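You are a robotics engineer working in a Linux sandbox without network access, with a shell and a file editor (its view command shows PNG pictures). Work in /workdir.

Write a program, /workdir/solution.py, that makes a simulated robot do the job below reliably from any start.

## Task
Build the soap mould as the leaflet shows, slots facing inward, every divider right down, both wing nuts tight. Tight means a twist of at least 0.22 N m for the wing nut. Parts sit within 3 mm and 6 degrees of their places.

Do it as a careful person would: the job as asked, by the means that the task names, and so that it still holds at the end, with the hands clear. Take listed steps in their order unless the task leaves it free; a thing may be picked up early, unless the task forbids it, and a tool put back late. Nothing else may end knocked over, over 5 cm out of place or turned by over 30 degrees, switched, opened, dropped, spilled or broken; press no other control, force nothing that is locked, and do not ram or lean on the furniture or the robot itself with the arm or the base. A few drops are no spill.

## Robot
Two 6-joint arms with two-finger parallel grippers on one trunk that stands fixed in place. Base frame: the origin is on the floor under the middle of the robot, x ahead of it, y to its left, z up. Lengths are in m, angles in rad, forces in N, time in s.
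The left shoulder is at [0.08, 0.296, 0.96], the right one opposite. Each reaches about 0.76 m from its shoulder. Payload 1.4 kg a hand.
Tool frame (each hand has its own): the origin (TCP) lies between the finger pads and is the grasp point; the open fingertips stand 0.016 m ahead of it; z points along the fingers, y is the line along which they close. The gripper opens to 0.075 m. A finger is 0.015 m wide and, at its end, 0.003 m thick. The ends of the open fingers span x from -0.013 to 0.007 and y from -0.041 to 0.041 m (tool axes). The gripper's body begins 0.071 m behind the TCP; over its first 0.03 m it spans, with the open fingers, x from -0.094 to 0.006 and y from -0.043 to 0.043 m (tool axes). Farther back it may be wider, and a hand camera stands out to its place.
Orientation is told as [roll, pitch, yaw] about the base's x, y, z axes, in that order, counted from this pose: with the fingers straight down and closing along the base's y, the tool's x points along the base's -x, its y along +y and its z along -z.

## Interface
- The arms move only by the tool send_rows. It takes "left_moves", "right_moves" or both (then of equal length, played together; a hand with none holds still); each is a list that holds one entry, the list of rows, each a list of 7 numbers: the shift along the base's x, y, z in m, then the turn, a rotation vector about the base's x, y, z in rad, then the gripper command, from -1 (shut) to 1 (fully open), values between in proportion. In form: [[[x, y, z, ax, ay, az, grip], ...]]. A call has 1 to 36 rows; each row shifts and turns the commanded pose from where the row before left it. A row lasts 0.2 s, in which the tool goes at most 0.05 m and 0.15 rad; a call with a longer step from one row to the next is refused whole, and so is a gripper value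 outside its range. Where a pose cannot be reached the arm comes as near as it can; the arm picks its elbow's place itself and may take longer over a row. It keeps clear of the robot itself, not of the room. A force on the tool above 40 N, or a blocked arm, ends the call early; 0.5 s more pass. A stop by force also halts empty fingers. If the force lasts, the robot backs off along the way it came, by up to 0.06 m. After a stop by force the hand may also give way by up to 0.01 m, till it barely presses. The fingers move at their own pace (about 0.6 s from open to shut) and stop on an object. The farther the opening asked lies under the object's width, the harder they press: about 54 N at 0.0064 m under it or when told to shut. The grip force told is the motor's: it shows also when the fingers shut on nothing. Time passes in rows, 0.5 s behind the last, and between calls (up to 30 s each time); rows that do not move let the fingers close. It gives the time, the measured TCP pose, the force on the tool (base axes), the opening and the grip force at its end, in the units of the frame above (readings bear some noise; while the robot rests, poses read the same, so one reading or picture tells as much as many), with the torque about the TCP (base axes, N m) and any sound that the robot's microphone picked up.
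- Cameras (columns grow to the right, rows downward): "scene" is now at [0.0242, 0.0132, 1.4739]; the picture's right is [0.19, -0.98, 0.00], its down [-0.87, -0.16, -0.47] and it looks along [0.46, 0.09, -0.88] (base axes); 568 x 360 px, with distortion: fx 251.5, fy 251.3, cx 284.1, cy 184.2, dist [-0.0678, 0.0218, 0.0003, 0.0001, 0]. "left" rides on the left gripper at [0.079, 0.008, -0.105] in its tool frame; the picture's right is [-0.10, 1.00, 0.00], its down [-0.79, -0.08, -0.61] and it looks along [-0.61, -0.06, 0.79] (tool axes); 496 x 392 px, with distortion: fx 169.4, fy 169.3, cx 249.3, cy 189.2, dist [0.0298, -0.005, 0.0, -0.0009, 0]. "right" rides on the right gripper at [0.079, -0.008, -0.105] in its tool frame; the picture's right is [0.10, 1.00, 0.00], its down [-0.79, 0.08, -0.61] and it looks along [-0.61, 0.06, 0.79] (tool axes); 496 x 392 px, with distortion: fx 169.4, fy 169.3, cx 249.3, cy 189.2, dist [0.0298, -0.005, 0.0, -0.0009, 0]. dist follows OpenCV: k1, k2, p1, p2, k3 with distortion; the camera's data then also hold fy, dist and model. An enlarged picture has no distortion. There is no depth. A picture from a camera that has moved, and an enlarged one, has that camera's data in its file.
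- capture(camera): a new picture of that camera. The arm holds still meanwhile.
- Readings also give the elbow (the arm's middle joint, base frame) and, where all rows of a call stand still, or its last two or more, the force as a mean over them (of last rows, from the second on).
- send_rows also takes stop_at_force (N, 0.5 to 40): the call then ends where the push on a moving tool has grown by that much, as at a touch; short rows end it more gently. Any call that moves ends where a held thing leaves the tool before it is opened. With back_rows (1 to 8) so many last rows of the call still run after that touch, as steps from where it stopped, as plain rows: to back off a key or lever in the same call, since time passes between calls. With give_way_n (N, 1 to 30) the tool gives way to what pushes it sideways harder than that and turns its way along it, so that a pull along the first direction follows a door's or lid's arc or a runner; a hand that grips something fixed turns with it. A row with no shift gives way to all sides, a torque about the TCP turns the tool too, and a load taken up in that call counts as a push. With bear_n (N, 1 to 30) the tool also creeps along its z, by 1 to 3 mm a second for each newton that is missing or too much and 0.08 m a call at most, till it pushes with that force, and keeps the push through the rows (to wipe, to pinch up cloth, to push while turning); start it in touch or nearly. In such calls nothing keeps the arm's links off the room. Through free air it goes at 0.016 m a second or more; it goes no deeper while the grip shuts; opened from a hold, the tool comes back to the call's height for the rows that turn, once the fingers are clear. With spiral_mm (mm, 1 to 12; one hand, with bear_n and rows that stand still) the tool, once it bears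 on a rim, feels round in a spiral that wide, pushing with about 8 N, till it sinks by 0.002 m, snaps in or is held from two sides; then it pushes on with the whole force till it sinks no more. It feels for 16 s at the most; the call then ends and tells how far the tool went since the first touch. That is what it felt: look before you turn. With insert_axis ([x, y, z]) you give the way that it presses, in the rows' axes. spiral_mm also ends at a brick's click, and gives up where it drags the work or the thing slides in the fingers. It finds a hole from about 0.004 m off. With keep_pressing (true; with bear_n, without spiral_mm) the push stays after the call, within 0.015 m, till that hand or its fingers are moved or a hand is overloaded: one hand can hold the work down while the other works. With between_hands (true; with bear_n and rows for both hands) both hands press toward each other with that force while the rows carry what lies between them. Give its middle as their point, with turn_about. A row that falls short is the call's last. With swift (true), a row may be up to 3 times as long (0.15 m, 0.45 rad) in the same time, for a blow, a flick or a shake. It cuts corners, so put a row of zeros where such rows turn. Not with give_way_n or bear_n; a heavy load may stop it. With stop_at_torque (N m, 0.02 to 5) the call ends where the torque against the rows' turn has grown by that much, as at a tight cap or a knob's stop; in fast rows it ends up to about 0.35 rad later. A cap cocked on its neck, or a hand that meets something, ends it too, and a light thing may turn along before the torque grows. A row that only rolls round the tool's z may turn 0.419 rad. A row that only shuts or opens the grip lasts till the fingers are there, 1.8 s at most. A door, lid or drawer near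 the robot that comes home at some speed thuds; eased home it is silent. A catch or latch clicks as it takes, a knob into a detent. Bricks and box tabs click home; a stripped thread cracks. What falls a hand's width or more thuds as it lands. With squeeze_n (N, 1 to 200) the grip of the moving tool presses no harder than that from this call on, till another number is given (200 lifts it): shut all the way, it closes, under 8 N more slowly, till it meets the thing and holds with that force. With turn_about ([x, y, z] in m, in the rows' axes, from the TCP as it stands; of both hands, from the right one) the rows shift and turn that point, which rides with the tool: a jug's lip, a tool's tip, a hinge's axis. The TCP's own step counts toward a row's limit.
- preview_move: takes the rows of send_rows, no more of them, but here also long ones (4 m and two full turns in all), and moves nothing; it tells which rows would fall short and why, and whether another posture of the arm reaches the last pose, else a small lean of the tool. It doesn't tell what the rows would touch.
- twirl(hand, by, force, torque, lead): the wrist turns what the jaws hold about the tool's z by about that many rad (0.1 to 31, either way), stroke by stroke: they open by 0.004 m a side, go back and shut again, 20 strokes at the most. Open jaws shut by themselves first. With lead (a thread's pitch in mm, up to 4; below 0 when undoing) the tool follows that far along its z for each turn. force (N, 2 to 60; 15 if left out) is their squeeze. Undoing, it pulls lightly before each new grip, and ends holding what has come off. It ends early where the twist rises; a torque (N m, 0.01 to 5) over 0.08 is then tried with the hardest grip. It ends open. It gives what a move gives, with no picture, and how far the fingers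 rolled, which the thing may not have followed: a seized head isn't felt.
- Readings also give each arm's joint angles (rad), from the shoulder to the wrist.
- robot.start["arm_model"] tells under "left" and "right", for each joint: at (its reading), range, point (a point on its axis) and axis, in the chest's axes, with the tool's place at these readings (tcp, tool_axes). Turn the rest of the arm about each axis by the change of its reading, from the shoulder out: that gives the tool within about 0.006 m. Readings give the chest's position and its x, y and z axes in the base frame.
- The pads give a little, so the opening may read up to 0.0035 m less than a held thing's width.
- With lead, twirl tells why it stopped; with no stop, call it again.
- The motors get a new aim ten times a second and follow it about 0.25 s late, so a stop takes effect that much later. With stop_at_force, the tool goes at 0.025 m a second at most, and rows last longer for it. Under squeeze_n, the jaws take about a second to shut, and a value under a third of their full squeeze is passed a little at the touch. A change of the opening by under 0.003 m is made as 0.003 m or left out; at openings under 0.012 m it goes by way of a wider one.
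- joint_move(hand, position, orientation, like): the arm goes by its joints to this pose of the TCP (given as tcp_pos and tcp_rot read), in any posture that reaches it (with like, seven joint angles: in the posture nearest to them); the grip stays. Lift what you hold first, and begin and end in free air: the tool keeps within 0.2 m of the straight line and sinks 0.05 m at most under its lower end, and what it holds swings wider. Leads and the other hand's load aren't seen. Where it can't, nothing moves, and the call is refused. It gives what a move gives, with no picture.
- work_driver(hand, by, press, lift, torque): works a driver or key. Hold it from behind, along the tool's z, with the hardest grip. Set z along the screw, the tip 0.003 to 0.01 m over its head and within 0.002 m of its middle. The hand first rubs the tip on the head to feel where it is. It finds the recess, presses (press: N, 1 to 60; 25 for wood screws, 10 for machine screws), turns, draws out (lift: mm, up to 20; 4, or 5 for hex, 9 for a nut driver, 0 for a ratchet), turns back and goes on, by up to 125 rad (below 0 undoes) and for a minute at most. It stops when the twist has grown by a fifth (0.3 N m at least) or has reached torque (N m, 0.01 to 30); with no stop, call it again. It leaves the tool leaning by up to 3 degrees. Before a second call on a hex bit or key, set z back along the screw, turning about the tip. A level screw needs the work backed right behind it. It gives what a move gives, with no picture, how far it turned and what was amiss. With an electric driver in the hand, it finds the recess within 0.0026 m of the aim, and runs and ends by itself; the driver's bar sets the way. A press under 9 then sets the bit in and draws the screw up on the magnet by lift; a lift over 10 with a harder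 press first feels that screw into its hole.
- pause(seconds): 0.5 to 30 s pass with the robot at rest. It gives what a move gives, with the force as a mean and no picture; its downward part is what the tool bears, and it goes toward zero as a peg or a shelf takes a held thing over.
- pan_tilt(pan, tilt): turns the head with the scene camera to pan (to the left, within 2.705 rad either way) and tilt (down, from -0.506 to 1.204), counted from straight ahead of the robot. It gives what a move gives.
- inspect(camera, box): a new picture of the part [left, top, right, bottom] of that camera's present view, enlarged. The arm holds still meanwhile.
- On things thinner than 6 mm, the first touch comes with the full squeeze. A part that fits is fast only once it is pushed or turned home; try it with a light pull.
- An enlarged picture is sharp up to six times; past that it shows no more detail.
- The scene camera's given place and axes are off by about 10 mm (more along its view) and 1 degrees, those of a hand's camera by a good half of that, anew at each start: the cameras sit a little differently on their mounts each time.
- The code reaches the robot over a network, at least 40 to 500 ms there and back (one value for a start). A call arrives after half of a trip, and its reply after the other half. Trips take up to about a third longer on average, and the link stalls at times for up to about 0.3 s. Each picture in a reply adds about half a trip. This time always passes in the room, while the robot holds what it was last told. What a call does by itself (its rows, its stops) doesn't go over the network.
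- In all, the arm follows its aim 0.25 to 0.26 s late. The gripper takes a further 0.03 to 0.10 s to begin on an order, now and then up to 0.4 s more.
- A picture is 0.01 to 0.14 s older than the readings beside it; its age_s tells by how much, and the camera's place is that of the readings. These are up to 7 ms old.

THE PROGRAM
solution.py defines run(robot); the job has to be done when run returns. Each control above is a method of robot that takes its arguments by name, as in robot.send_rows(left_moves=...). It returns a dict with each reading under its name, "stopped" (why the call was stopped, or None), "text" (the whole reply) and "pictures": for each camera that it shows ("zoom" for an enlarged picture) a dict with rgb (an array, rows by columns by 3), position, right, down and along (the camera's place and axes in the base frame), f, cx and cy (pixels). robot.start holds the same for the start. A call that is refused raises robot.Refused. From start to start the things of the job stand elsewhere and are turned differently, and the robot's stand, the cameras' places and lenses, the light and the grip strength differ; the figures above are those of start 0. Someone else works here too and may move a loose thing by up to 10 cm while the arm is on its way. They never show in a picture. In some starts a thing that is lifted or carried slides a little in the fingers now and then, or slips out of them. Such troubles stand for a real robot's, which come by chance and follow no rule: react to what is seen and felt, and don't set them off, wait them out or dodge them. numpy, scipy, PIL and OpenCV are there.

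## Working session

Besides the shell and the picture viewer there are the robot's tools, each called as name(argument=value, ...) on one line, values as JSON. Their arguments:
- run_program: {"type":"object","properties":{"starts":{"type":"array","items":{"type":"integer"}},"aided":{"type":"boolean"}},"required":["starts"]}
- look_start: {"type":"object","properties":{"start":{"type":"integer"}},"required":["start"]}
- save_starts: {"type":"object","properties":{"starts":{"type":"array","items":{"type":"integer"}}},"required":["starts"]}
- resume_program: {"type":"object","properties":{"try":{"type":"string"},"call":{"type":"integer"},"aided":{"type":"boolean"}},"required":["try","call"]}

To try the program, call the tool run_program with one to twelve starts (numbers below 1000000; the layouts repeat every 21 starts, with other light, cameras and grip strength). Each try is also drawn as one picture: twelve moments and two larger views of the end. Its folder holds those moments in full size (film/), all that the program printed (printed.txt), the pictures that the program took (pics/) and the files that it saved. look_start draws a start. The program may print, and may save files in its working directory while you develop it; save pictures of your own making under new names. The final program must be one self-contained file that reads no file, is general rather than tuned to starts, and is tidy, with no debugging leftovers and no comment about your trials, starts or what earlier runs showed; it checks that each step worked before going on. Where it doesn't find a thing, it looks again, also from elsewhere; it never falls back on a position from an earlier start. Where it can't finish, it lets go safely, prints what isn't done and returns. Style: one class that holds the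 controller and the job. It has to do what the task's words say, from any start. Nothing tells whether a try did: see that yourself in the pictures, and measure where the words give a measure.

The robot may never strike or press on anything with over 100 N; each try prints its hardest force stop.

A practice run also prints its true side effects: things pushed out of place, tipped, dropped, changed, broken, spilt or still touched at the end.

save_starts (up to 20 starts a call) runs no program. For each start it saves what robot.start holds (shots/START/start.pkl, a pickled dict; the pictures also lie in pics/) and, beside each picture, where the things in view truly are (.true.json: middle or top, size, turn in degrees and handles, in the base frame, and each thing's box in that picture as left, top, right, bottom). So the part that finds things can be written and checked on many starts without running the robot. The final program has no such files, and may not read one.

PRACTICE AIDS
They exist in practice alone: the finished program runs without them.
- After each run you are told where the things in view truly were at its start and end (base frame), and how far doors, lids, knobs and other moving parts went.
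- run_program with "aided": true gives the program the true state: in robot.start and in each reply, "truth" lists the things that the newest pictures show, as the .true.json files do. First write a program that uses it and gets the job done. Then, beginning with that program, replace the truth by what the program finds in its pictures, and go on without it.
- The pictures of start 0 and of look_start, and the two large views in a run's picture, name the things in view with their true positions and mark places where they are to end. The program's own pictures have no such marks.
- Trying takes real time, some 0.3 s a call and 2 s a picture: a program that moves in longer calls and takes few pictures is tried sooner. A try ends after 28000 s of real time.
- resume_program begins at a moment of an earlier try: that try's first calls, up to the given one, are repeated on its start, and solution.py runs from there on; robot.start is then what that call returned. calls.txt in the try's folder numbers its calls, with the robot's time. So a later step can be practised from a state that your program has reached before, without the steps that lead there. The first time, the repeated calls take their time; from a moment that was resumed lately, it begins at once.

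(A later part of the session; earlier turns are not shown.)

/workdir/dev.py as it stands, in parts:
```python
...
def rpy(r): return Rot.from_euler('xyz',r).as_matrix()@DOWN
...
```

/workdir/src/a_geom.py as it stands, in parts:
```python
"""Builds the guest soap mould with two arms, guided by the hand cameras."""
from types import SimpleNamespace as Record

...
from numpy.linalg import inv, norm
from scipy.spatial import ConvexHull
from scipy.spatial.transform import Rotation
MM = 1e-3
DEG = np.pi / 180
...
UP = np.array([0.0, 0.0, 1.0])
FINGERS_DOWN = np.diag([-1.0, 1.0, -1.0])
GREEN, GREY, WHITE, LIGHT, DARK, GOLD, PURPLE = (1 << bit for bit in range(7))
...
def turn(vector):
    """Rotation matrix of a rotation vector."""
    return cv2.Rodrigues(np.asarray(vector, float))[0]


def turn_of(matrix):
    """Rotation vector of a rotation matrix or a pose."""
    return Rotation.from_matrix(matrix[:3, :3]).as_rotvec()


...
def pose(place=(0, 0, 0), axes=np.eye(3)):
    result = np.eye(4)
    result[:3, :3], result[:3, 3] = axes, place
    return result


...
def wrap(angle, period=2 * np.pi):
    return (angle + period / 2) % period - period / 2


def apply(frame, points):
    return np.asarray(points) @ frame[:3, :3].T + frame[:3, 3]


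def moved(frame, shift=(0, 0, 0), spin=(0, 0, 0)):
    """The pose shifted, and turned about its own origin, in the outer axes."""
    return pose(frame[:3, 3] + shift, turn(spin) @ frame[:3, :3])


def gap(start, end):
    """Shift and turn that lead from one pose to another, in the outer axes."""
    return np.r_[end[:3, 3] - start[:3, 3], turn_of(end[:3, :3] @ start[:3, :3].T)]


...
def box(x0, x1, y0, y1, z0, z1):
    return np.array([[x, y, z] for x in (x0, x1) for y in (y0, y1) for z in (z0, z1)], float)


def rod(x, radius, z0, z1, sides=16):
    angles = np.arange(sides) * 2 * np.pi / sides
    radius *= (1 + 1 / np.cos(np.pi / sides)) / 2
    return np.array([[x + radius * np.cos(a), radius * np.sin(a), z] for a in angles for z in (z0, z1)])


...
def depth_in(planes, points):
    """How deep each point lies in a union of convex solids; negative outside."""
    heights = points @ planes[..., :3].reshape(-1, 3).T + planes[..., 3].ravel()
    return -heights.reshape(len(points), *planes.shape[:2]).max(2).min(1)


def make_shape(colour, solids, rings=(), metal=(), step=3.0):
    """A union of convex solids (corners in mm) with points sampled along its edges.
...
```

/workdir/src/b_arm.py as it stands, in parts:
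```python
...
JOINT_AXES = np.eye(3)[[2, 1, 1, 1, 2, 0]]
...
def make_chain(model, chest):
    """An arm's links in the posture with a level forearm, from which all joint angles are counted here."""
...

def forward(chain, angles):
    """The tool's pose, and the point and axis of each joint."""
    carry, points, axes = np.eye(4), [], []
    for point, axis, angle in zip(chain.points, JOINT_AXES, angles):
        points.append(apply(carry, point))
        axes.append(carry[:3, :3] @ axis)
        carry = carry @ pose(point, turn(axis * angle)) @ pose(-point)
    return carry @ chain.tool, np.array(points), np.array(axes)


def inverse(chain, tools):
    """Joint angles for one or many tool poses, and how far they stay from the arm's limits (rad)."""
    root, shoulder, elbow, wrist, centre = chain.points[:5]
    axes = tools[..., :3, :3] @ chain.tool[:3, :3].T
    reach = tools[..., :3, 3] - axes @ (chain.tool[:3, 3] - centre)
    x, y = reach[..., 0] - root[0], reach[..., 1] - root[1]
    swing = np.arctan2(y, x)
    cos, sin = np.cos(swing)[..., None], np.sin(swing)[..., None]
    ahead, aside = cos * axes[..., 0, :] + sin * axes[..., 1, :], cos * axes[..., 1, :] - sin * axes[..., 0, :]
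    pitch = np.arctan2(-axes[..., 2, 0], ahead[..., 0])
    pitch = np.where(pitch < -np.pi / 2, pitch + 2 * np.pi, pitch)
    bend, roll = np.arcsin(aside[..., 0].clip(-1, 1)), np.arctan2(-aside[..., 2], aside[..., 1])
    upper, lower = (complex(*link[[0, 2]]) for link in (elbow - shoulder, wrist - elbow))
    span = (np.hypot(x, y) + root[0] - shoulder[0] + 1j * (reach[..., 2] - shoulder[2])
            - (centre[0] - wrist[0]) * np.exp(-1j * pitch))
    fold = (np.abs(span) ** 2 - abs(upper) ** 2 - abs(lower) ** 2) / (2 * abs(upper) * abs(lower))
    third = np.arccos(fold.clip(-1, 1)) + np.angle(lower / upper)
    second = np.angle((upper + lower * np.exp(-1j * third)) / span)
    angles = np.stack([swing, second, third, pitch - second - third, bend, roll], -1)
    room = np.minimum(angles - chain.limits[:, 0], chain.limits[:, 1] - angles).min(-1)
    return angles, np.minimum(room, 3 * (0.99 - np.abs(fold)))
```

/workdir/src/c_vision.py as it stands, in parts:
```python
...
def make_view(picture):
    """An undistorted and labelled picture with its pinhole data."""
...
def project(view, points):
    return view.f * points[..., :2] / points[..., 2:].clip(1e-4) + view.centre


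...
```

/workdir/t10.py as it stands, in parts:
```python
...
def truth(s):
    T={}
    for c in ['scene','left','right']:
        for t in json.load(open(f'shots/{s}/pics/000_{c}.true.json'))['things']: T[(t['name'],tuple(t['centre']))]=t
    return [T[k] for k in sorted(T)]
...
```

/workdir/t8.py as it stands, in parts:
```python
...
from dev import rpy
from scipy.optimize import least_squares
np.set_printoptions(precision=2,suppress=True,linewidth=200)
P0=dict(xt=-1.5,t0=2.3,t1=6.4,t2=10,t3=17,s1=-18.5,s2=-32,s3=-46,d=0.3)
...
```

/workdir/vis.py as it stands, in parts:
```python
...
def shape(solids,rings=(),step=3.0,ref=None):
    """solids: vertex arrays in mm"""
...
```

View /workdir/v/m.png

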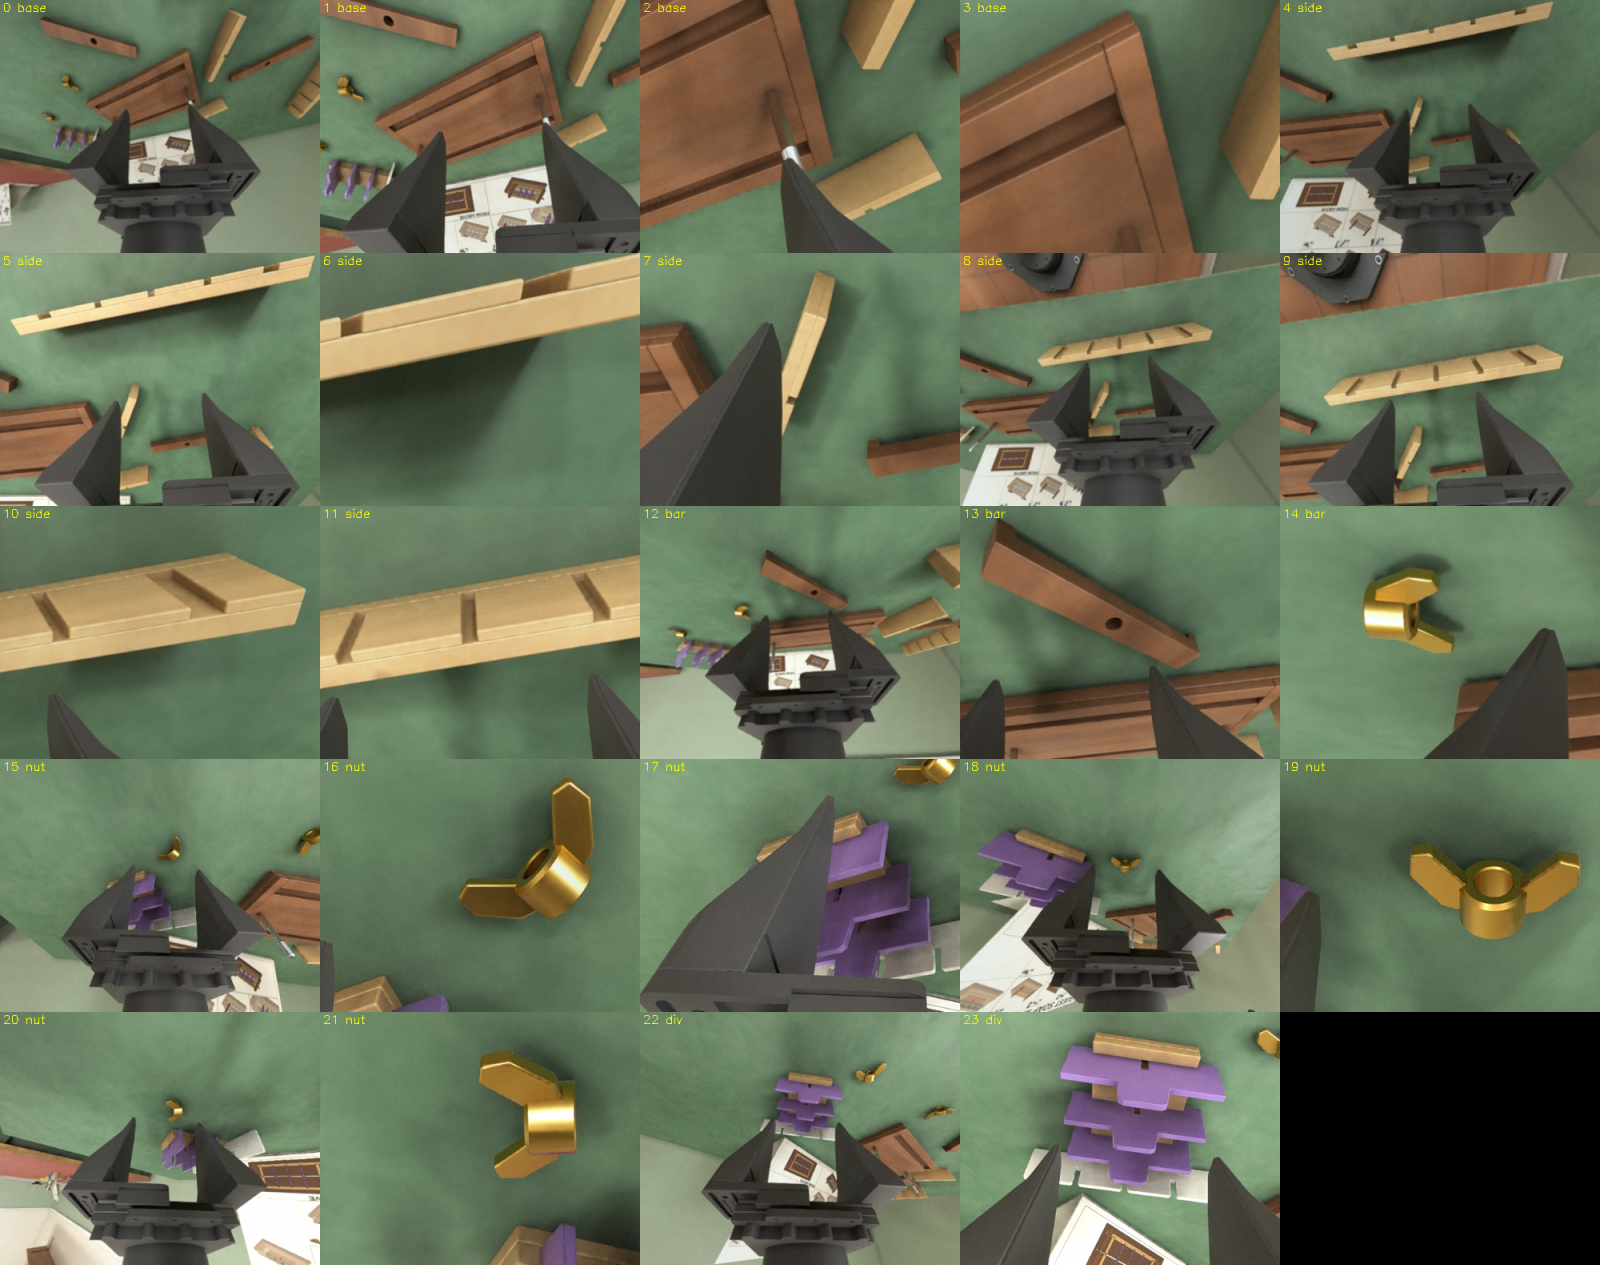

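```bash
cd /workdir && export OMP_NUM_THREADS=1 OPENBLAS_NUM_THREADS=1 && python3 - <<'E'
import re
s=open('src/a_geom.py').read()
s=s.replace('''    """Rotation matrix of a rotation vector."""
    return cv2.Rodrigues(np.asarray(vector, float))[0]
''','''    """Rotation matrix of a rotation vector, or of each of many."""
    vector = np.asarray(vector, float)
    return cv2.Rodrigues(vector)[0] if vector.ndim == 1 else Rotation.from_rotvec(vector).as_matrix()
''')
s=s.replace("return Rotation.from_matrix(matrix[:3, :3]).as_rotvec()","return Rotation.from_matrix(matrix[..., :3, :3]).as_rotvec()")
s=s.replace('''    result = np.eye(4)
    result[:3, :3], result[:3, 3] = axes, place
    return result
''','''    result = np.zeros(max(np.shape(place)[:-1], axes.shape[:-2]) + (4, 4))
    result[..., :3, :3], result[..., :3, 3], result[..., 3, 3] = axes, place, 1
    return result
''')
s=s.replace("return np.asarray(points) @ frame[:3, :3].T + frame[:3, 3]","return np.asarray(points) @ frame[:3, :3].T + frame[:3, 3]")
s=s.replace('''    return np.r_[end[:3, 3] - start[:3, 3], turn_of(end[:3, :3] @ start[:3, :3].T)]
''','''    spin = turn_of(end[..., :3, :3] @ start[..., :3, :3].swapaxes(-1, -2))
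    return np.concatenate([end[..., :3, 3] - start[..., :3, 3], spin], -1)
''')
s=s.replace("from scipy.spatial import ConvexHull","from scipy.optimize import least_squares\nfrom scipy.spatial import ConvexHull")
s+='''

def clearance(one, one_pose, two, two_pose, beyond=0.03):
    """About how far two shapes are apart, up to a bound; negative where they overlap."""
    result = beyond
    for solid, frame, other, place in ((one, one_pose, two, two_pose), (two, two_pose, one, one_pose)):
        points = apply(inv(frame) @ place, other.at)
        points = points[((points > solid.low - result) & (points < solid.high + result)).all(1)]
        if len(points):
            result = min(result, -depth_in(solid.planes, points).max())
    return result
'''
open('src/a_geom.py','w').write(s)
s=open('src/b_arm.py').read()
a=s.index('def forward'); b=s.index('def inverse')
s=s[:a]+'''def forward(chain, angles):
    """The tool's pose for one or many postures."""
    result = chain.tool
    for k in range(5, -1, -1):
        spin = turn(np.multiply.outer(angles[..., k], JOINT_AXES[k]))
        result = pose(chain.points[k] - spin @ chain.points[k], spin) @ result
    return result


'''+s[b:]
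s+='''

def spaced(chain, postures, shift, spin):
    """Postures along a path through the given ones, at most a shift and a spin apart, closer at its ends."""
    fine = np.vstack([postures[:1]] + [np.linspace(a, b, 2 + int(np.abs(b - a).max() / 0.03))[1:]
                                       for a, b in zip(postures, postures[1:])])
    tools = forward(chain, fine)
    steps = gap(tools[:-1], tools[1:])
    clock = np.r_[0, np.maximum(norm(steps[:, :3], axis=1) / shift, norm(steps[:, 3:], axis=1) / spin).cumsum()]
    pace = np.ones(int(np.ceil(clock[-1])) + 1)
    pace[[0, -1]] = 0.5
    ticks = pace.cumsum() * clock[-1] / pace.sum()
    return np.array([np.interp(ticks, clock, column) for column in fine.T]).T
'''
open('src/b_arm.py','w').write(s)
E
python3 - <<'E'
import sys; sys.path.insert(0,'/workdir')
from t10 import *
import os; os.chdir('/workdir')
for s in range(0,20):
    d=pickle.load(open(f'shots/{s}/start.pkl','rb'))
    o=[]
    for k in('left','right'):
        ch=make_chain(d['arm_model'][k],np.array(d['chest position']))
        H=pose(d[k+'_tcp_pos'],rpy(d[k+'_tcp_rot'])); q,m=inverse(ch,H)
        o+=[np.round(d[k+'_tcp_pos'],2),np.round(q,2)]
        if s==0: print(ch.points,ch.limits,ch.tool,gap(forward(ch,q),H),gap(forward(ch,np.array([q,q])),np.array([H,H])))
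    print(s,*o,np.round(d['chest position'],3))
print([ (t['centre'],t['yaw'],t['size']) for s in range(20) for t in truth(s) if 'leaf' in t['name'] or 'instr' in t['name']])
print({t['name'] for s in range(20) for t in truth(s)})
E
```

```text
[[0.06  0.3   0.919]
 [0.08  0.3   0.96 ]
 [0.08  0.3   1.224]
 [0.325 0.3   1.284]
 [0.399 0.3   1.284]
 [0.399 0.3   1.284]] [[-3.019  2.583]
 [-1.536  2.059]
 [-1.536  1.484]
 [-1.536  1.536]
 [-1.536  1.536]
 [-2.059  2.059]] [[-0.    -0.     1.     0.565]
 [ 0.     1.     0.     0.3  ]
 [-1.     0.    -0.     1.24 ]
 [ 0.     0.     0.     1.   ]] [ 0.  0.  0. -0. -0.  0.] [[ 0. -0.  0. -0. -0.  0.]
 [ 0. -0.  0. -0. -0.  0.]]
[[ 0.06  -0.3    0.919]
 [ 0.08  -0.3    0.96 ]
 [ 0.08  -0.3    1.224]
 [ 0.325 -0.3    1.284]
 [ 0.399 -0.3    1.284]
 [ 0.399 -0.3    1.284]] [[-2.583  3.019]
 [-1.536  2.059]
 [-1.536  1.484]
 [-1.536  1.536]
 [-1.536  1.536]
 [-2.059  2.059]] [[ 0.     0.     1.     0.565]
 [ 0.     1.    -0.    -0.3  ]
 [-1.    -0.     0.     1.24 ]
 [ 0.     0.     0.     1.   ]] [ 0. -0.  0. -0. -0. -0.] [[ 0. -0. -0. -0. -0. -0.]
 [ 0. -0. -0. -0. -0. -0.]]
0 [0.32 0.23 0.98] [-0.22  0.15  0.09  1.34 -0.   -0.22] [ 0.28 -0.43  0.98] [-0.44  0.09  0.16  1.32 -0.01 -0.44] [-0.    0.    0.96]
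1 [0.27 0.03 0.96] [-0.81  0.38 -0.13  1.33  0.01 -0.81] [ 0.28 -0.28  1.02] [ 0.08 -0.02  0.11  1.47  0.    0.08] [ 0.   -0.    0.96]
2 [0.32 0.11 0.96] [-0.57  0.33 -0.06  1.3  -0.   -0.57] [ 0.26 -0.47  0.96] [-0.6   0.09  0.24  1.24 -0.01 -0.6 ] [0.   0.   0.96]
3 [0.31 0.12 0.99] [-0.54  0.27 -0.08  1.38 -0.01 -0.54] [ 0.26 -0.46  0.99] [-0.55  0.08  0.14  1.35 -0.01 -0.55] [-0.    0.    0.96]
4 [0.32 0.22 0.96] [-0.24  0.18  0.13  1.26 -0.   -0.24] [ 0.28 -0.43  0.96] [-0.46  0.09  0.24  1.24 -0.01 -0.46] [-0.   -0.    0.96]
5 [0.27 0.04 0.96] [-0.79  0.34 -0.07  1.3   0.   -0.79] [ 0.37 -0.3   0.96] [ 0.01  0.3  -0.02  1.29  0.   -0.  ] [-0.   -0.    0.96]
6 [0.31 0.13 0.96] [-0.52  0.23  0.06  1.28 -0.   -0.52] [ 0.28 -0.44  0.96] [-0.49  0.09  0.23  1.24 -0.01 -0.49] [-0.    0.    0.96]
7 [0.3  0.41 0.98] [0.35 0.1  0.15 1.32 0.01 0.35] [ 0.31 -0.29  0.98] [0.04 0.06 0.18 1.33 0.   0.04] [0.   0.   0.96]
8 [0.33 0.22 0.96] [-0.26  0.21  0.09  1.27  0.   -0.26] [ 0.28 -0.44  1.  ] [-0.5   0.09  0.09  1.39 -0.01 -0.49] [-0.    0.    0.96]
9 [0.35 0.18 0.96] [-0.34  0.31 -0.04  1.3  -0.   -0.34] [ 0.28 -0.44  0.96] [-0.5   0.1   0.22  1.25 -0.01 -0.5 ] [-0.    0.    0.96]
10 [0.29 0.41 0.96] [0.38 0.1  0.22 1.24 0.01 0.38] [ 0.22 -0.51  1.  ] [-0.79  0.07  0.11  1.38 -0.01 -0.78] [0.   0.   0.96]
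11 [0.31 0.13 1.  ] [-0.52  0.24 -0.11  1.44 -0.01 -0.52] [ 0.26 -0.46  1.01] [-0.57  0.09  0.05  1.42 -0.01 -0.57] [-0.    0.    0.96]
12 [0.31 0.13 0.98] [-0.54  0.27 -0.06  1.38 -0.   -0.54] [ 0.31 -0.13  0.98] [ 0.53  0.26 -0.05  1.36 -0.    0.53] [-0.    0.    0.96]
13 [0.32 0.22 0.96] [-0.25  0.2   0.11  1.28 -0.   -0.25] [ 0.28 -0.43  0.96] [-0.46  0.09  0.23  1.24 -0.01 -0.46] [-0.   -0.    0.96]
14 [0.3  0.15 0.98] [-0.48  0.17  0.06  1.34 -0.   -0.48] [ 0.28 -0.43  1.  ] [-0.46  0.09  0.06  1.41 -0.01 -0.45] [-0.    0.    0.96]
15 [0.29 0.41 0.96] [0.39 0.1  0.23 1.24 0.01 0.39] [ 0.27 -0.58  0.96] [-0.82  0.4  -0.16  1.32 -0.01 -0.82] [ 0.   -0.    0.96]
16 [0.27 0.46 0.98] [0.55 0.09 0.16 1.32 0.01 0.54] [ 0.34 -0.2   0.98] [ 0.29  0.24 -0.03  1.36  0.    0.29] [-0.    0.    0.96]
17 [0.29 0.41 0.98] [0.38 0.1  0.15 1.32 0.01 0.37] [ 0.22 -0.51  0.98] [-0.78  0.06  0.18  1.32 -0.   -0.78] [ 0.   -0.    0.96]
18 [0.25 0.1  1.02] [-0.7   0.15 -0.05  1.47 -0.01 -0.69] [ 0.28 -0.18  1.02] [ 0.44  0.1   0.01  1.48 -0.    0.43] [-0.   -0.    0.96]
19 [0.25 0.11 1.03] [-0.68  0.11 -0.05  1.51 -0.01 -0.67] [ 0.31 -0.14  0.98] [ 0.51  0.22 -0.02  1.35 -0.    0.51] [ 0.   -0.    0.96]
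[([0.76, -0.191, 0.873], -81.0, [0.42, 0.193, 0.265])]
{'short mould end', 'long mould side', 'clamp bar', 'mould base', 'long divider', 'wing nut', 'divider block', 'cross divider', 'leaflet'}
```

```bash
cd /workdir && export OMP_NUM_THREADS=1 OPENBLAS_NUM_THREADS=1 && sed -i 's/^from types import/from functools import lru_cache\nfrom types import/' src/a_geom.py && cat > src/d_parts.py <<'E'


# ------------------------------------------------------------------ the hand and the parts (sizes in mm)

BOTH = (1, -1)


@lru_cache(None)
def jaws(opening):
    """The two fingers, in the tool's frame."""
    cuts = ((16, -4.7, 2.8, 0), (-1, -22.6, 5.6, 0.8), (-15, -31, 8.8, 0.8), (-28, -39.6, 14.6, 0.8), (-60, -90, 24, 0.8))
    return make_shape(GREY, [np.array([[x, way * (opening / 2 + y), z] for z, slant, thick, inner in pair
                                       for x, y in ((7, inner), (7, thick), (slant, inner), (slant, inner + 2))])
                             for way in BOTH for pair in zip(cuts, cuts[1:])], step=2.0)


WRIST = make_shape(GREY, [box(-94, 6, -52, 52, -101, -68), rod(-44, 36, -240, -101, 8),
                          box(62, 98, -26, 26, -124, -88), box(6, 80, -14, 14, -130, -100)], step=8.0)

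BASE = make_shape(DARK, [rod(110 * way, 3.85, 18, 88) for way in BOTH] +
                  [box(-135, 135, -75, 75, 0, 10.5), box(-135, 135, -46.5, 46.5, 10.5, 18)] +
                  [box(-135, 135, 59.5 * way, 75 * way, 10.5, 18) for way in BOTH] +
                  [box(122.7 * end, 135 * end, 46.5 * way, 59.5 * way, 10.5, 18) for end in BOTH for way in BOTH],
                  metal=(0, 1))
E
cat > src/e_core.py <<'E'


# ------------------------------------------------------------------ the job

FRICTION = np.array([0.2, 0.5, 0.5, 0.35, 0.2, 0.3]) * DEG
PLAY = np.array([0.15, 0, 0, 0, 0.15, 0.3]) * DEG
FOLDED = np.array([0, -0.15, 0.3, 1.2, 0, 0])
STEADY = np.diag([2 * MM] * 3 + [0.3 * DEG] * 3) ** 2
ROUGH = np.diag([20 * MM] * 3 + [3.5 * DEG] * 3) ** 2
FIXED = np.full(6, 1e-5)


class Setback(Exception):
    """A step did not work out."""


class MouldBuilder:
    """Controls both arms and builds the mould."""

    def __init__(self, robot):
        self.robot = robot
        self.parts = []
        self.arms = [self.make_arm(side) for side in ("left", "right")]
        self.note(robot.start)

    # -------------------------------------------------------------- moving

    def make_arm(self, side):
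        start = self.robot.start
        chain = make_chain(start["arm_model"][side], np.array(start["chest position"]))
        tool = self.read_pose(start, side)
        angles = inverse(chain, tool)[0]
        return Record(side=side, chain=chain, angles=angles, aim=angles, sag=np.zeros(6), offsets=np.zeros(6),
                      play=np.zeros(6), fix=np.eye(4), opening=0.075, load=None,
                      mount=inv(tool) @ make_view(start["pictures"][side]).stated)

    @staticmethod
    def read_pose(reply, side):
        axes = Rotation.from_euler("xyz", reply[side + "_tcp_rot"]).as_matrix() @ FINGERS_DOWN
        return pose(reply[side + "_tcp_pos"], axes)

    def note(self, reply):
        """Takes in the readings of a reply."""
        self.reply = reply
        for arm in self.arms:
            angles = inverse(arm.chain, self.read_pose(reply, arm.side))[0]
            arm.play = (arm.play - angles + arm.angles).clip(-PLAY, PLAY)
            arm.angles, arm.width = angles, reply[arm.side + "_gripper_width"]
            arm.force, arm.torque = (np.array(reply[arm.side + key]) for key in ("_ft_force", "_torque"))

    @staticmethod
    def posture(arm):
        """The joint angles as they truly are."""
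        return arm.angles + arm.offsets + arm.play

    def tool(self, arm):
        return arm.fix @ forward(arm.chain, self.posture(arm))

    @staticmethod
    def solve(arm, tools):
        return inverse(arm.chain, inv(arm.fix) @ tools)

    def send(self, arm, aims, **options):
        """Sends one row for each commanded posture. Returns why the robot stopped early, if it did."""
        for first in range(0, len(aims), 36):
            batch = np.vstack([arm.aim, aims[first:first + 36]])
            tools = forward(arm.chain, batch)
            rows = np.c_[gap(tools[:-1], tools[1:]), np.full(len(batch) - 1, arm.opening / 0.0375 - 1)]
            self.note(self.robot.send_rows(**{arm.side + "_moves": [rows.tolist()]}, **options))
            stopped = self.reply["stopped"]
            arm.aim = arm.angles if stopped else batch[-1]
            if stopped:
                return stopped
        return None

    def glide(self, arm, postures, pace=1.0, free=True, **options):
        """Moves through true postures; each joint's command leads it by its friction and play.

        In free air, what a joint still lacks at the end is taken as its sag.
        """
        here = self.posture(arm)
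        path = spaced(arm.chain, np.vstack([here, postures]), 0.036 * pace, 0.11 * pace)
        lead, aims = arm.aim + arm.offsets - here - arm.sag, []
        for before, after in zip(np.vstack([here, path]), path):
            led = (lead + 20 * (after - before)).clip(-FRICTION - PLAY, FRICTION + PLAY)
            lead = np.where(np.abs(after - here) > 0.03 * DEG, led, lead)
            aims.append(after - arm.offsets + arm.sag + lead)
        stopped = self.send(arm, np.array(aims), **options)
        if free and not stopped:
            arm.sag = (arm.sag + 0.6 * (path[-1] - self.posture(arm))).clip(-3 * DEG, 3 * DEG)
        return stopped

    def slide(self, arm, *goals, **options):
        """Moves the tool along straight lines through the given poses."""
        tools = [self.tool(arm)]
        for goal in goals:
            start, step = tools[-1], gap(tools[-1], goal)
            count = 1 + int(max(norm(step[:3]) / 0.015, norm(step[3:]) / 0.1))
            tools += [moved(start, *np.split(step * (k + 1) / count, 2)) for k in range(count)]
        return self.glide(arm, self.solve(arm, np.array(tools[1:]))[0], **options)

    def settle(self, arm, goal, within=0.6 * MM, tries=4, **options):
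        """Moves to a pose and corrects until the tool is there."""
        for _ in range(tries):
            self.slide(arm, goal, **options)
            miss = gap(self.tool(arm), goal)
            if norm(miss[:3]) < within and norm(miss[3:]) < within / 0.15:
                break

    def grip(self, arm, opening, **options):
        arm.opening = opening
        self.send(arm, arm.aim[None], **options)

    # -------------------------------------------------------------- looking

    def camera(self, arm):
        return self.tool(arm) @ arm.mount

    def picture(self, arm, points=None, rim=12):
        """A view through the hand's camera, enlarged to the given points (camera's frame) if there are any."""
        if points is None:
            return make_view(self.robot.capture(camera=arm.side)["pictures"][arm.side])
        whole = self.robot.start["pictures"][arm.side]
        size = np.array(whole["rgb"].shape[1::-1])
        pixels = project(Record(f=whole["f"], centre=(whole["cx"], whole["cy"])), points).clip(0, size)
        half = size / 2 * ((np.ptp(pixels, axis=0) + 2 * rim) / size).max().clip(1 / 6, 1)
        middle = ((pixels.min(0) + pixels.max(0)) / 2).clip(half, size - half)
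        corners = np.r_[middle - half, middle + half].round().astype(int).tolist()
        return make_view(self.robot.inspect(camera=arm.side, box=corners)["pictures"]["zoom"])

    def vantages(self, arm, point, distance, heading, slant=0.0):
        """Postures that have a point in the free part of the picture, the nearest to the wishes first."""
        radial = np.arctan2(*(point - arm.chain.points[0])[1::-1])
        turns, slants, ranges = (a.ravel() for a in np.meshgrid(np.arange(-8, 9) * 15 * DEG, np.arange(8) * 9 * DEG,
                                                                distance * np.array([1, 1.25, 1.6])))
        facing = turn(np.outer(radial + turns, UP))
        axes = facing @ turn(np.outer(16 * DEG - slants, (0, 1, 0))) @ FINGERS_DOWN
        sight = facing @ np.c_[np.sin(slants), 0 * slants, -np.cos(slants)][..., None]
        tools = pose(point - ranges[:, None] * sight[..., 0] - axes @ arm.mount[:3, 3], axes)
        postures, room = self.solve(arm, tools)
        cost = np.abs(wrap(radial + turns - heading)) + np.abs(slants - slant) + 2 * np.log(ranges / distance)
        order = np.argsort(cost)
        return postures[order[room[order] > 0.1]]
E
cat > build.py <<'E'
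import sys,glob
src=''.join(open(f).read() for f in sorted(glob.glob('/workdir/src/[a-y]_*.py')))
src+=open(sys.argv[1]).read() if len(sys.argv)>1 else open('/workdir/src/z_run.py').read()
open('/workdir/solution.py','w').write(src)
compile(src,'solution.py','exec')
E
mkdir -p x && cat > x/e1.py <<'E'


import pickle
np.set_printoptions(precision=2,suppress=True,linewidth=200)
def run(robot):
    m=MouldBuilder(robot); arm=m.arms[0]; rng=np.random.default_rng(0)
    G=pose((0.42,0.15,0.84),turn([0,-0.2,0])@FINGERS_DOWN)
    m.slide(arm,G); print('first',gap(m.tool(arm),G)*1e3,arm.sag/DEG)
    for amp in (20,5,1.5,0.7):
        E=[];E2=[]
        for i in range(10):
            G1=moved(G,rng.normal(size=3)*amp*MM,rng.normal(size=3)*amp*MM*3)
            m.slide(arm,G1); E.append(gap(m.tool(arm),G1)*1e3)
            m.slide(arm,G1); E2.append(gap(m.tool(arm),G1)*1e3)
        print(amp,np.sqrt(np.mean(np.square(E),0)),np.sqrt(np.mean(np.square(E2),0)),arm.sag/DEG)
    m.grip(arm,0)
    G=pose((0.38,0.25,0.80),turn([0,0,0])@FINGERS_DOWN); m.slide(arm,G)
    for z in np.r_[np.arange(780,725,-3),np.arange(728,780,6)]:
        G[2,3]=z*MM; s=m.slide(arm,G,free=False,pace=.3); print(z,m.tool(arm)[:3,3]*1e3,(forward(arm.chain,arm.aim)[2,3]*1e3).round(1),arm.force,arm.torque,s)
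    G[2,3]=.70; s=m.slide(arm,G,free=False,stop_at_force=5); print(m.tool(arm)[:3,3]*1e3,arm.force,s,m.reply['text'])
    for i in range(2): m.grip(arm,0); print(m.tool(arm)[:3,3]*1e3,arm.force)
    G[2,3]=.80; s=m.slide(arm,G); print(gap(m.tool(arm),G)*1e3,arm.force)
E
python3 build.py x/e1.py
```

```text
(no output)
```

run_program(starts=[0], aided=true)

```text
start 0: the program ran to its end; ended at 135 s after 115 calls; force stops 0; side effects: none; picture: runs/007_start0/film.png
truly, at the start (base frame, m): mould base middle [0.509, 0.13, 0.784], turned -90.0 degrees; long mould side middle [0.327, 0.382, 0.764], turned 92.0 degrees; short mould end middle [0.462, 0.316, 0.76], turned -31.0 degrees; clamp bar middle [0.351, 0.126, 0.748], turned 139.0 degrees; long mould side middle [0.65, 0.533, 0.764], turned 178.0 degrees; short mould end middle [0.625, 0.277, 0.76], turned -76.0 degrees; clamp bar middle [0.539, 0.411, 0.748], turned 6.0 degrees; long divider middle [0.584, -0.161, 0.764], turned -58.0 degrees; cross divider middle [0.498, -0.215, 0.773], turned -58.0 degrees; cross divider middle [0.526, -0.197, 0.773], turned -58.0 degrees; cross divider middle [0.555, -0.179, 0.773], turned -58.0 degrees; wing nut middle [0.384, 0.007, 0.747], turned 160.0 degrees; wing nut middle [0.429, -0.157, 0.747], turned -32.0 degrees; divider block middle [0.541, -0.188, 0.747], turned -58.0 degrees
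truly, at the end (base frame, m): mould base middle [0.509, 0.13, 0.784], turned -90.0 degrees; long mould side middle [0.327, 0.382, 0.764], turned 92.0 degrees; short mould end middle [0.462, 0.316, 0.76], turned -31.0 degrees; clamp bar middle [0.351, 0.126, 0.748], turned 139.0 degrees; long mould side middle [0.65, 0.533, 0.764], turned 178.0 degrees; short mould end middle [0.625, 0.277, 0.76], turned -76.0 degrees; clamp bar middle [0.539, 0.411, 0.748], turned 6.0 degrees; long divider middle [0.584, -0.161, 0.764], turned -58.0 degrees; cross divider middle [0.498, -0.215, 0.773], turned -58.0 degrees; cross divider middle [0.526, -0.197, 0.773], turned -58.0 degrees; cross divider middle [0.555, -0.179, 0.773], turned -58.0 degrees; wing nut middle [0.384, 0.007, 0.747], turned 160.0 degrees; wing nut middle [0.429, -0.157, 0.747], turned -32.0 degrees; divider block middle [0.541, -0.188, 0.747], turned -58.0 degrees
.8] [0.04 0.02 0.04] None
744 [381.11 249.42 754.7 ] 740.5 [ 0.9 -1.2  7. ] [0.02 0.02 0.06] None
741 [381.1  249.43 754.4 ] 737.5 [ 1.  -1.  10.6] [0.04 0.02 0.04] None
738 [381.03 249.46 754.28] 734.6 [-0.6  0.2 11.6] [-0.04 -0.01  0.05] None
735 [381.05 249.46 754.18] 731.6 [-1.1  0.  14.2] [-0.01  0.02  0.06] None
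732 [381.04 249.44 754.08] 728.6 [-1.  -1.5 15. ] [0.03 0.   0.02] None
729 [381.13 249.46 753.88] 725.6 [-2.9 -1.3 17.9] [0.07 0.01 0.04] None
726 [381.06 249.48 753.78] 722.6 [-3.3 -0.3 19.6] [-0.03  0.04  0.03] None
728 [381.13 249.5  753.88] 724.6 [-2.3 -1.1 18.1] [0.03 0.04 0.05] None
734 [381.16 249.49 754.18] 730.6 [-1.6 -0.2 14.2] [0.02 0.04 0.03] None
740 [381.16 249.49 754.48] 736.5 [-1.5 -1.1  9.9] [ 0.02 -0.01  0.03] None
746 [381.1  249.5  754.58] 742.5 [-0.3  0.2  8.1] [ 0.02  0.   -0.04] None
752 [381.03 249.56 754.98] 748.5 [ 1.9 -0.6  6.6] [-0.02  0.09  0.02] None
758 [376.43 250.07 757.68] 760.3 [ 1.9 -1.4 -1. ] [-0.07  0.04  0.06] None
764 [383.42 249.97 766.69] 768.9 [-0.1 -0.3 -1.8] [-0.08 -0.02  0.01] None
770 [383.97 248.79 772.42] 774.9 [ 2.5  0.4 -2.1] [-0.02  0.   -0.04] None
776 [377.91 250.07 776.22] 778.2 [-3.5 -0.3  0.5] [-0.04 -0.04  0.  ] None
[376.51 250.31 756.12] [-0.8  0.1  1. ] stopped in row 2 (left hand): the force on the tool changed by as much as was asked; the commanded pose now lies on the row's line, as far along as the tool got time: 131.6
left_tcp_pos: [0.3766, 0.2507, 0.7561]
left_tcp_rot: [0.004, 0.007, 0.007]
left_ft_force: [-0.8, 0.1, 1.0]
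left_torque: [-0.02, 0.01, 0.0]
left_gripper_width: 0.0
left_gripper_force: 40.9
left_joint angles: [0.136, 0.66, 0.0, 1.906, 0.583, 1.574, 0.143]
left_elbow: [0.24, 0.275, 1.169]
right_tcp_pos: [0.2832, -0.4291, 0.9802]
right_tcp_rot: [-0.012, 0.003, -0.002]
right_ft_force: [1.2, -0.3, 0.0]
right_torque: [0.01, 0.02, 0.0]
right_gripper_width: 0.075
right_gripper_force: 0.0
right_joint angles: [-0.443, 0.091, 0.0, 1.731, 1.318, 1.583, -0.442]
right_elbow: [0.1002, -0.3191, 1.223]
left joints allow a turn about the tool's z of: [2.269, -1.92]
chest position: [-0.0, 0.0, 0.9599]
chest axes: [[1.0, 0.0, 0.0], [0.0, 1.0, 0.0], [0.0, 0.0, 1.0]]
head pan, tilt: [0.187, 1.082]
stopped in row 2 (left hand): the force on the tool changed by as much as was asked; the commanded pose now lies on the row's line, as far along as the tool got
[376.9  250.25 756.01] [ 0.7 -0.1  0.7]
[376.8  250.26 756.01] [0.  0.8 0.2]
[-2.81 -0.49 -0.91 -0.3  13.67  4.38] [-1.8 -1.4 -1.8]
```

```bash
cd /workdir && head -22 runs/007_start0/printed.txt
```

```text
first [-1.83  1.33 -0.41  1.31  7.03  3.  ] [ 0.07 -0.04  0.12  0.17 -0.04 -0.04]
20 [1.21 0.79 1.15 4.05 4.68 2.77] [1.3  0.93 1.19 2.97 3.84 3.2 ] [-0.04  0.15 -0.26  0.2   0.17 -0.04]
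5 [1.79 0.82 1.27 3.78 6.25 3.08] [1.44 0.97 1.89 3.43 6.33 2.8 ] [ 0.08 -0.03  0.   -0.14 -0.11  0.04]
1.5 [1.83 1.1  1.43 3.85 5.63 1.62] [1.86 0.88 1.49 4.37 6.8  2.14] [ 0.01  0.04  0.08 -0.08 -0.04  0.02]
0.7 [1.62 0.85 0.69 2.92 4.52 2.66] [1.74 0.93 0.95 2.52 5.22 5.1 ] [ 0.06  0.02  0.02 -0.17  0.01  0.11]
780 [380.65 249.68 779.8 ] 776.4 [-0.9  1.1  1.7] [-0.02  0.03  0.  ] None
777 [379.97 248.94 776.52] 773.4 [0.6 0.2 0.9] [-0.01  0.03 -0.02] None
774 [383.12 250.43 775.21] 773.5 [-2.   0.2  0.5] [ 0.01 -0.02  0.  ] None
771 [380.67 249.34 770.32] 767.4 [ 2.8 -0.3  0.3] [0.02 0.03 0.  ] None
768 [380.73 249.36 766.58] 764.8 [0.5 0.  0.2] [0.05 0.03 0.  ] None
765 [379.13 249.88 763.42] 761.5 [-2.4  0.9  0.9] [-0.01 -0.02 -0.07] None
762 [383.83 249.75 762.48] 761.1 [-1.6  0.3  0.6] [0.02 0.05 0.02] None
759 [381.83 250.66 758.99] 755.6 [ 0.4 -0.4  1.3] [-0.02  0.07  0.02] None
756 [378.99 249.7  755.68] 754.3 [-2.8  0.8  1. ] [ 0.01 -0.02  0.05] None
753 [381.23 249.17 755.38] 752.0 [-2.6  0.4  1.6] [0.05 0.   0.03] None
750 [380.99 249.44 754.79] 746.5 [ 0.2 -1.5  7.1] [0.03 0.08 0.04] None
747 [381.1  249.42 754.8 ] 743.5 [ 1.5 -0.7  5.8] [0.04 0.02 0.04] None
744 [381.11 249.42 754.7 ] 740.5 [ 0.9 -1.2  7. ] [0.02 0.02 0.06] None
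741 [381.1  249.43 754.4 ] 737.5 [ 1.  -1.  10.6] [0.04 0.02 0.04] None
738 [381.03 249.46 754.28] 734.6 [-0.6  0.2 11.6] [-0.04 -0.01  0.05] None
735 [381.05 249.46 754.18] 731.6 [-1.1  0.  14.2] [-0.01  0.02  0.06] None
732 [381.04 249.44 754.08] 728.6 [-1.  -1.5 15. ] [0.03 0.   0.02] None
```

```bash
cd /workdir && cat > x/e2.py <<'E'


import pickle
np.set_printoptions(precision=2,suppress=True,linewidth=200)
def run(robot):
    m=MouldBuilder(robot); arm=m.arms[0]; rng=np.random.default_rng(0); L=[]
    G=pose((0.42,0.15,0.87),turn([0,-0.2,0])@FINGERS_DOWN)
    m.slide(arm,G); q0=arm.aim.copy()
    def go(tag,rows):
        m.send(arm,q0+np.array(rows)*DEG); L.append((tag,np.array(rows),(arm.angles-q0)/DEG,m.reply['time']))
    one=np.array([1,1,1,1,1,1.])
    for v in np.r_[np.arange(0,1.55,0.1),np.arange(1.4,-1.55,-0.1),np.arange(-1.4,0.05,0.1)]: go('ramp',[one*v])
    for v in (2,0,2,0,-2,0):
        go('step',[one*v]); go('hold',[one*v]); m.note(robot.pause(seconds=3)); L.append(('pause',np.array([one*v]),(arm.angles-q0)/DEG,m.reply['time']))
    for i in range(20):
        t=rng.normal(size=6)*1.0; a=[1.0,1.0,0.6,0.6][i%4]; n=(8,16,8,16)[i%4]
        go('far',[t+rng.normal(size=6)]); go('dither%d'%(i%4),[t+FRICTION/DEG*2*a*(-1)**k*(1-(k+1)/n) for k in range(n)])
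    t=np.zeros(6)
    for i in range(80):
        t=0.9*t+rng.normal(size=6)*0.5; go('rand',[t])
    pickle.dump(L,open('/workdir/data/e2.pkl','wb'))
E
python3 build.py x/e2.py
```

```text
(no output)
```

run_program(starts=[0], aided=true)

```text
start 0: the program crashed; ended at 166 s after 119 calls; force stops 0; side effects: none; picture: runs/008_start0/film.png
truly, at the start (base frame, m): mould base middle [0.509, 0.13, 0.784], turned -90.0 degrees; long mould side middle [0.327, 0.382, 0.764], turned 92.0 degrees; short mould end middle [0.462, 0.316, 0.76], turned -31.0 degrees; clamp bar middle [0.351, 0.126, 0.748], turned 139.0 degrees; long mould side middle [0.65, 0.533, 0.764], turned 178.0 degrees; short mould end middle [0.625, 0.277, 0.76], turned -76.0 degrees; clamp bar middle [0.539, 0.411, 0.748], turned 6.0 degrees; long divider middle [0.584, -0.161, 0.764], turned -58.0 degrees; cross divider middle [0.498, -0.215, 0.773], turned -58.0 degrees; cross divider middle [0.526, -0.197, 0.773], turned -58.0 degrees; cross divider middle [0.555, -0.179, 0.773], turned -58.0 degrees; wing nut middle [0.384, 0.007, 0.747], turned 160.0 degrees; wing nut middle [0.429, -0.157, 0.747], turned -32.0 degrees; divider block middle [0.541, -0.188, 0.747], turned -58.0 degrees
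truly, at the end (base frame, m): mould base middle [0.509, 0.13, 0.784], turned -90.0 degrees; long mould side middle [0.327, 0.382, 0.764], turned 92.0 degrees; short mould end middle [0.462, 0.316, 0.76], turned -31.0 degrees; clamp bar middle [0.351, 0.126, 0.748], turned 139.0 degrees; long mould side middle [0.65, 0.533, 0.764], turned 178.0 degrees; short mould end middle [0.625, 0.277, 0.76], turned -76.0 degrees; clamp bar middle [0.539, 0.411, 0.748], turned 6.0 degrees; long divider middle [0.584, -0.161, 0.764], turned -58.0 degrees; cross divider middle [0.498, -0.215, 0.773], turned -58.0 degrees; cross divider middle [0.526, -0.197, 0.773], turned -58.0 degrees; cross divider middle [0.555, -0.179, 0.773], turned -58.0 degrees; wing nut middle [0.384, 0.007, 0.747], turned 160.0 degrees; wing nut middle [0.429, -0.157, 0.747], turned -32.0 degrees; divider block middle [0.541, -0.188, 0.747], turned -58.0 degrees; leaflet middle [0.794, 0.028, 0.873], turned -100.0 degrees
Traceback (most recent call last):
  File "solution.py", line 582, in run
    go('far',[t+rng.normal(size=6)]); go('dither%d'%(i%4),[t+FRICTION/DEG*2*a*(-1)**k*(1-(k+1)/n) for k in range(n)])
    ~~^^^^^^^^^^^^^^^^^^^^^^^^^^^^^^
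  File "solution.py", line 575, in go
    m.send(arm,q0+np.array(rows)*DEG); L.append((tag,np.array(rows),(arm.angles-q0)/DEG,m.reply['time']))
    ~~~~~~^^^^^^^^^^^^^^^^^^^^^^^^^^^
  File "solution.py", line 491, in send
    self.note(self.robot.send_rows(**{arm.side + "_moves": [rows.tolist()]}, **options))
              ~~~~~~~~~~~~~~~~~~~~^^^^^^^^^^^^^^^^^^^^^^^^^^^^^^^^^^^^^^^^^^^^^^^^^^^^^
Refused: row 1 steps farther than a row can; nothing moved
```

```bash
cd /workdir && python3 - <<'E'
import pickle,numpy as np,cv2
np.set_printoptions(precision=2,suppress=True,linewidth=200)
L=pickle.load(open('data/e2.pkl','rb'))
for t,r,q,tm in L:
    if t in('step','hold','pause'): print(t,r[-1][0],q-r[-1])
for k in range(4):
    E=np.array([q-r[-1] for t,r,q,tm in L if t=='dither%d'%k]); print(k,E.mean(0),E.std(0))
W=np.full((600,1500,3),255,np.uint8)
for j in range(6):
    P=[(int(j*250+125+r[-1][j]*75),int(150-(q[j]-r[-1][j])*150)) for t,r,q,tm in L if t=='ramp']
    cv2.line(W,(j*250,150),(j*250+240,150),(200,200,200)); cv2.line(W,(j*250,75),(j*250+240,75),(230,230,230))
    cv2.polylines(W,[np.array(P)],False,(200,0,0))
    for p in P: cv2.circle(W,p,2,(0,0,0),-1)
    R=[(r[-1][j],q[j]) for t,r,q,tm in L if t=='rand']
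    cv2.line(W,(j*250,450),(j*250+240,450),(200,200,200));cv2.line(W,(j*250+125,320),(j*250+125,580),(200,200,200));cv2.line(W,(j*250+200,320),(j*250+200,580),(230,230,230));cv2.line(W,(j*250,375),(j*250+240,375),(230,230,230))
    for a,b in zip(R,R[1:]): cv2.circle(W,(int(j*250+125+(b[0]-a[1])*75),int(450-(b[1]-a[1])*75)),2,(0,0,200),-1)
cv2.imwrite('v/m.png',W)
E
```

```text
Traceback (most recent call last):
  File "<stdin>", line 3, in <module>
FileNotFoundError: [Errno 2] No such file or directory: 'data/e2.pkl'
```

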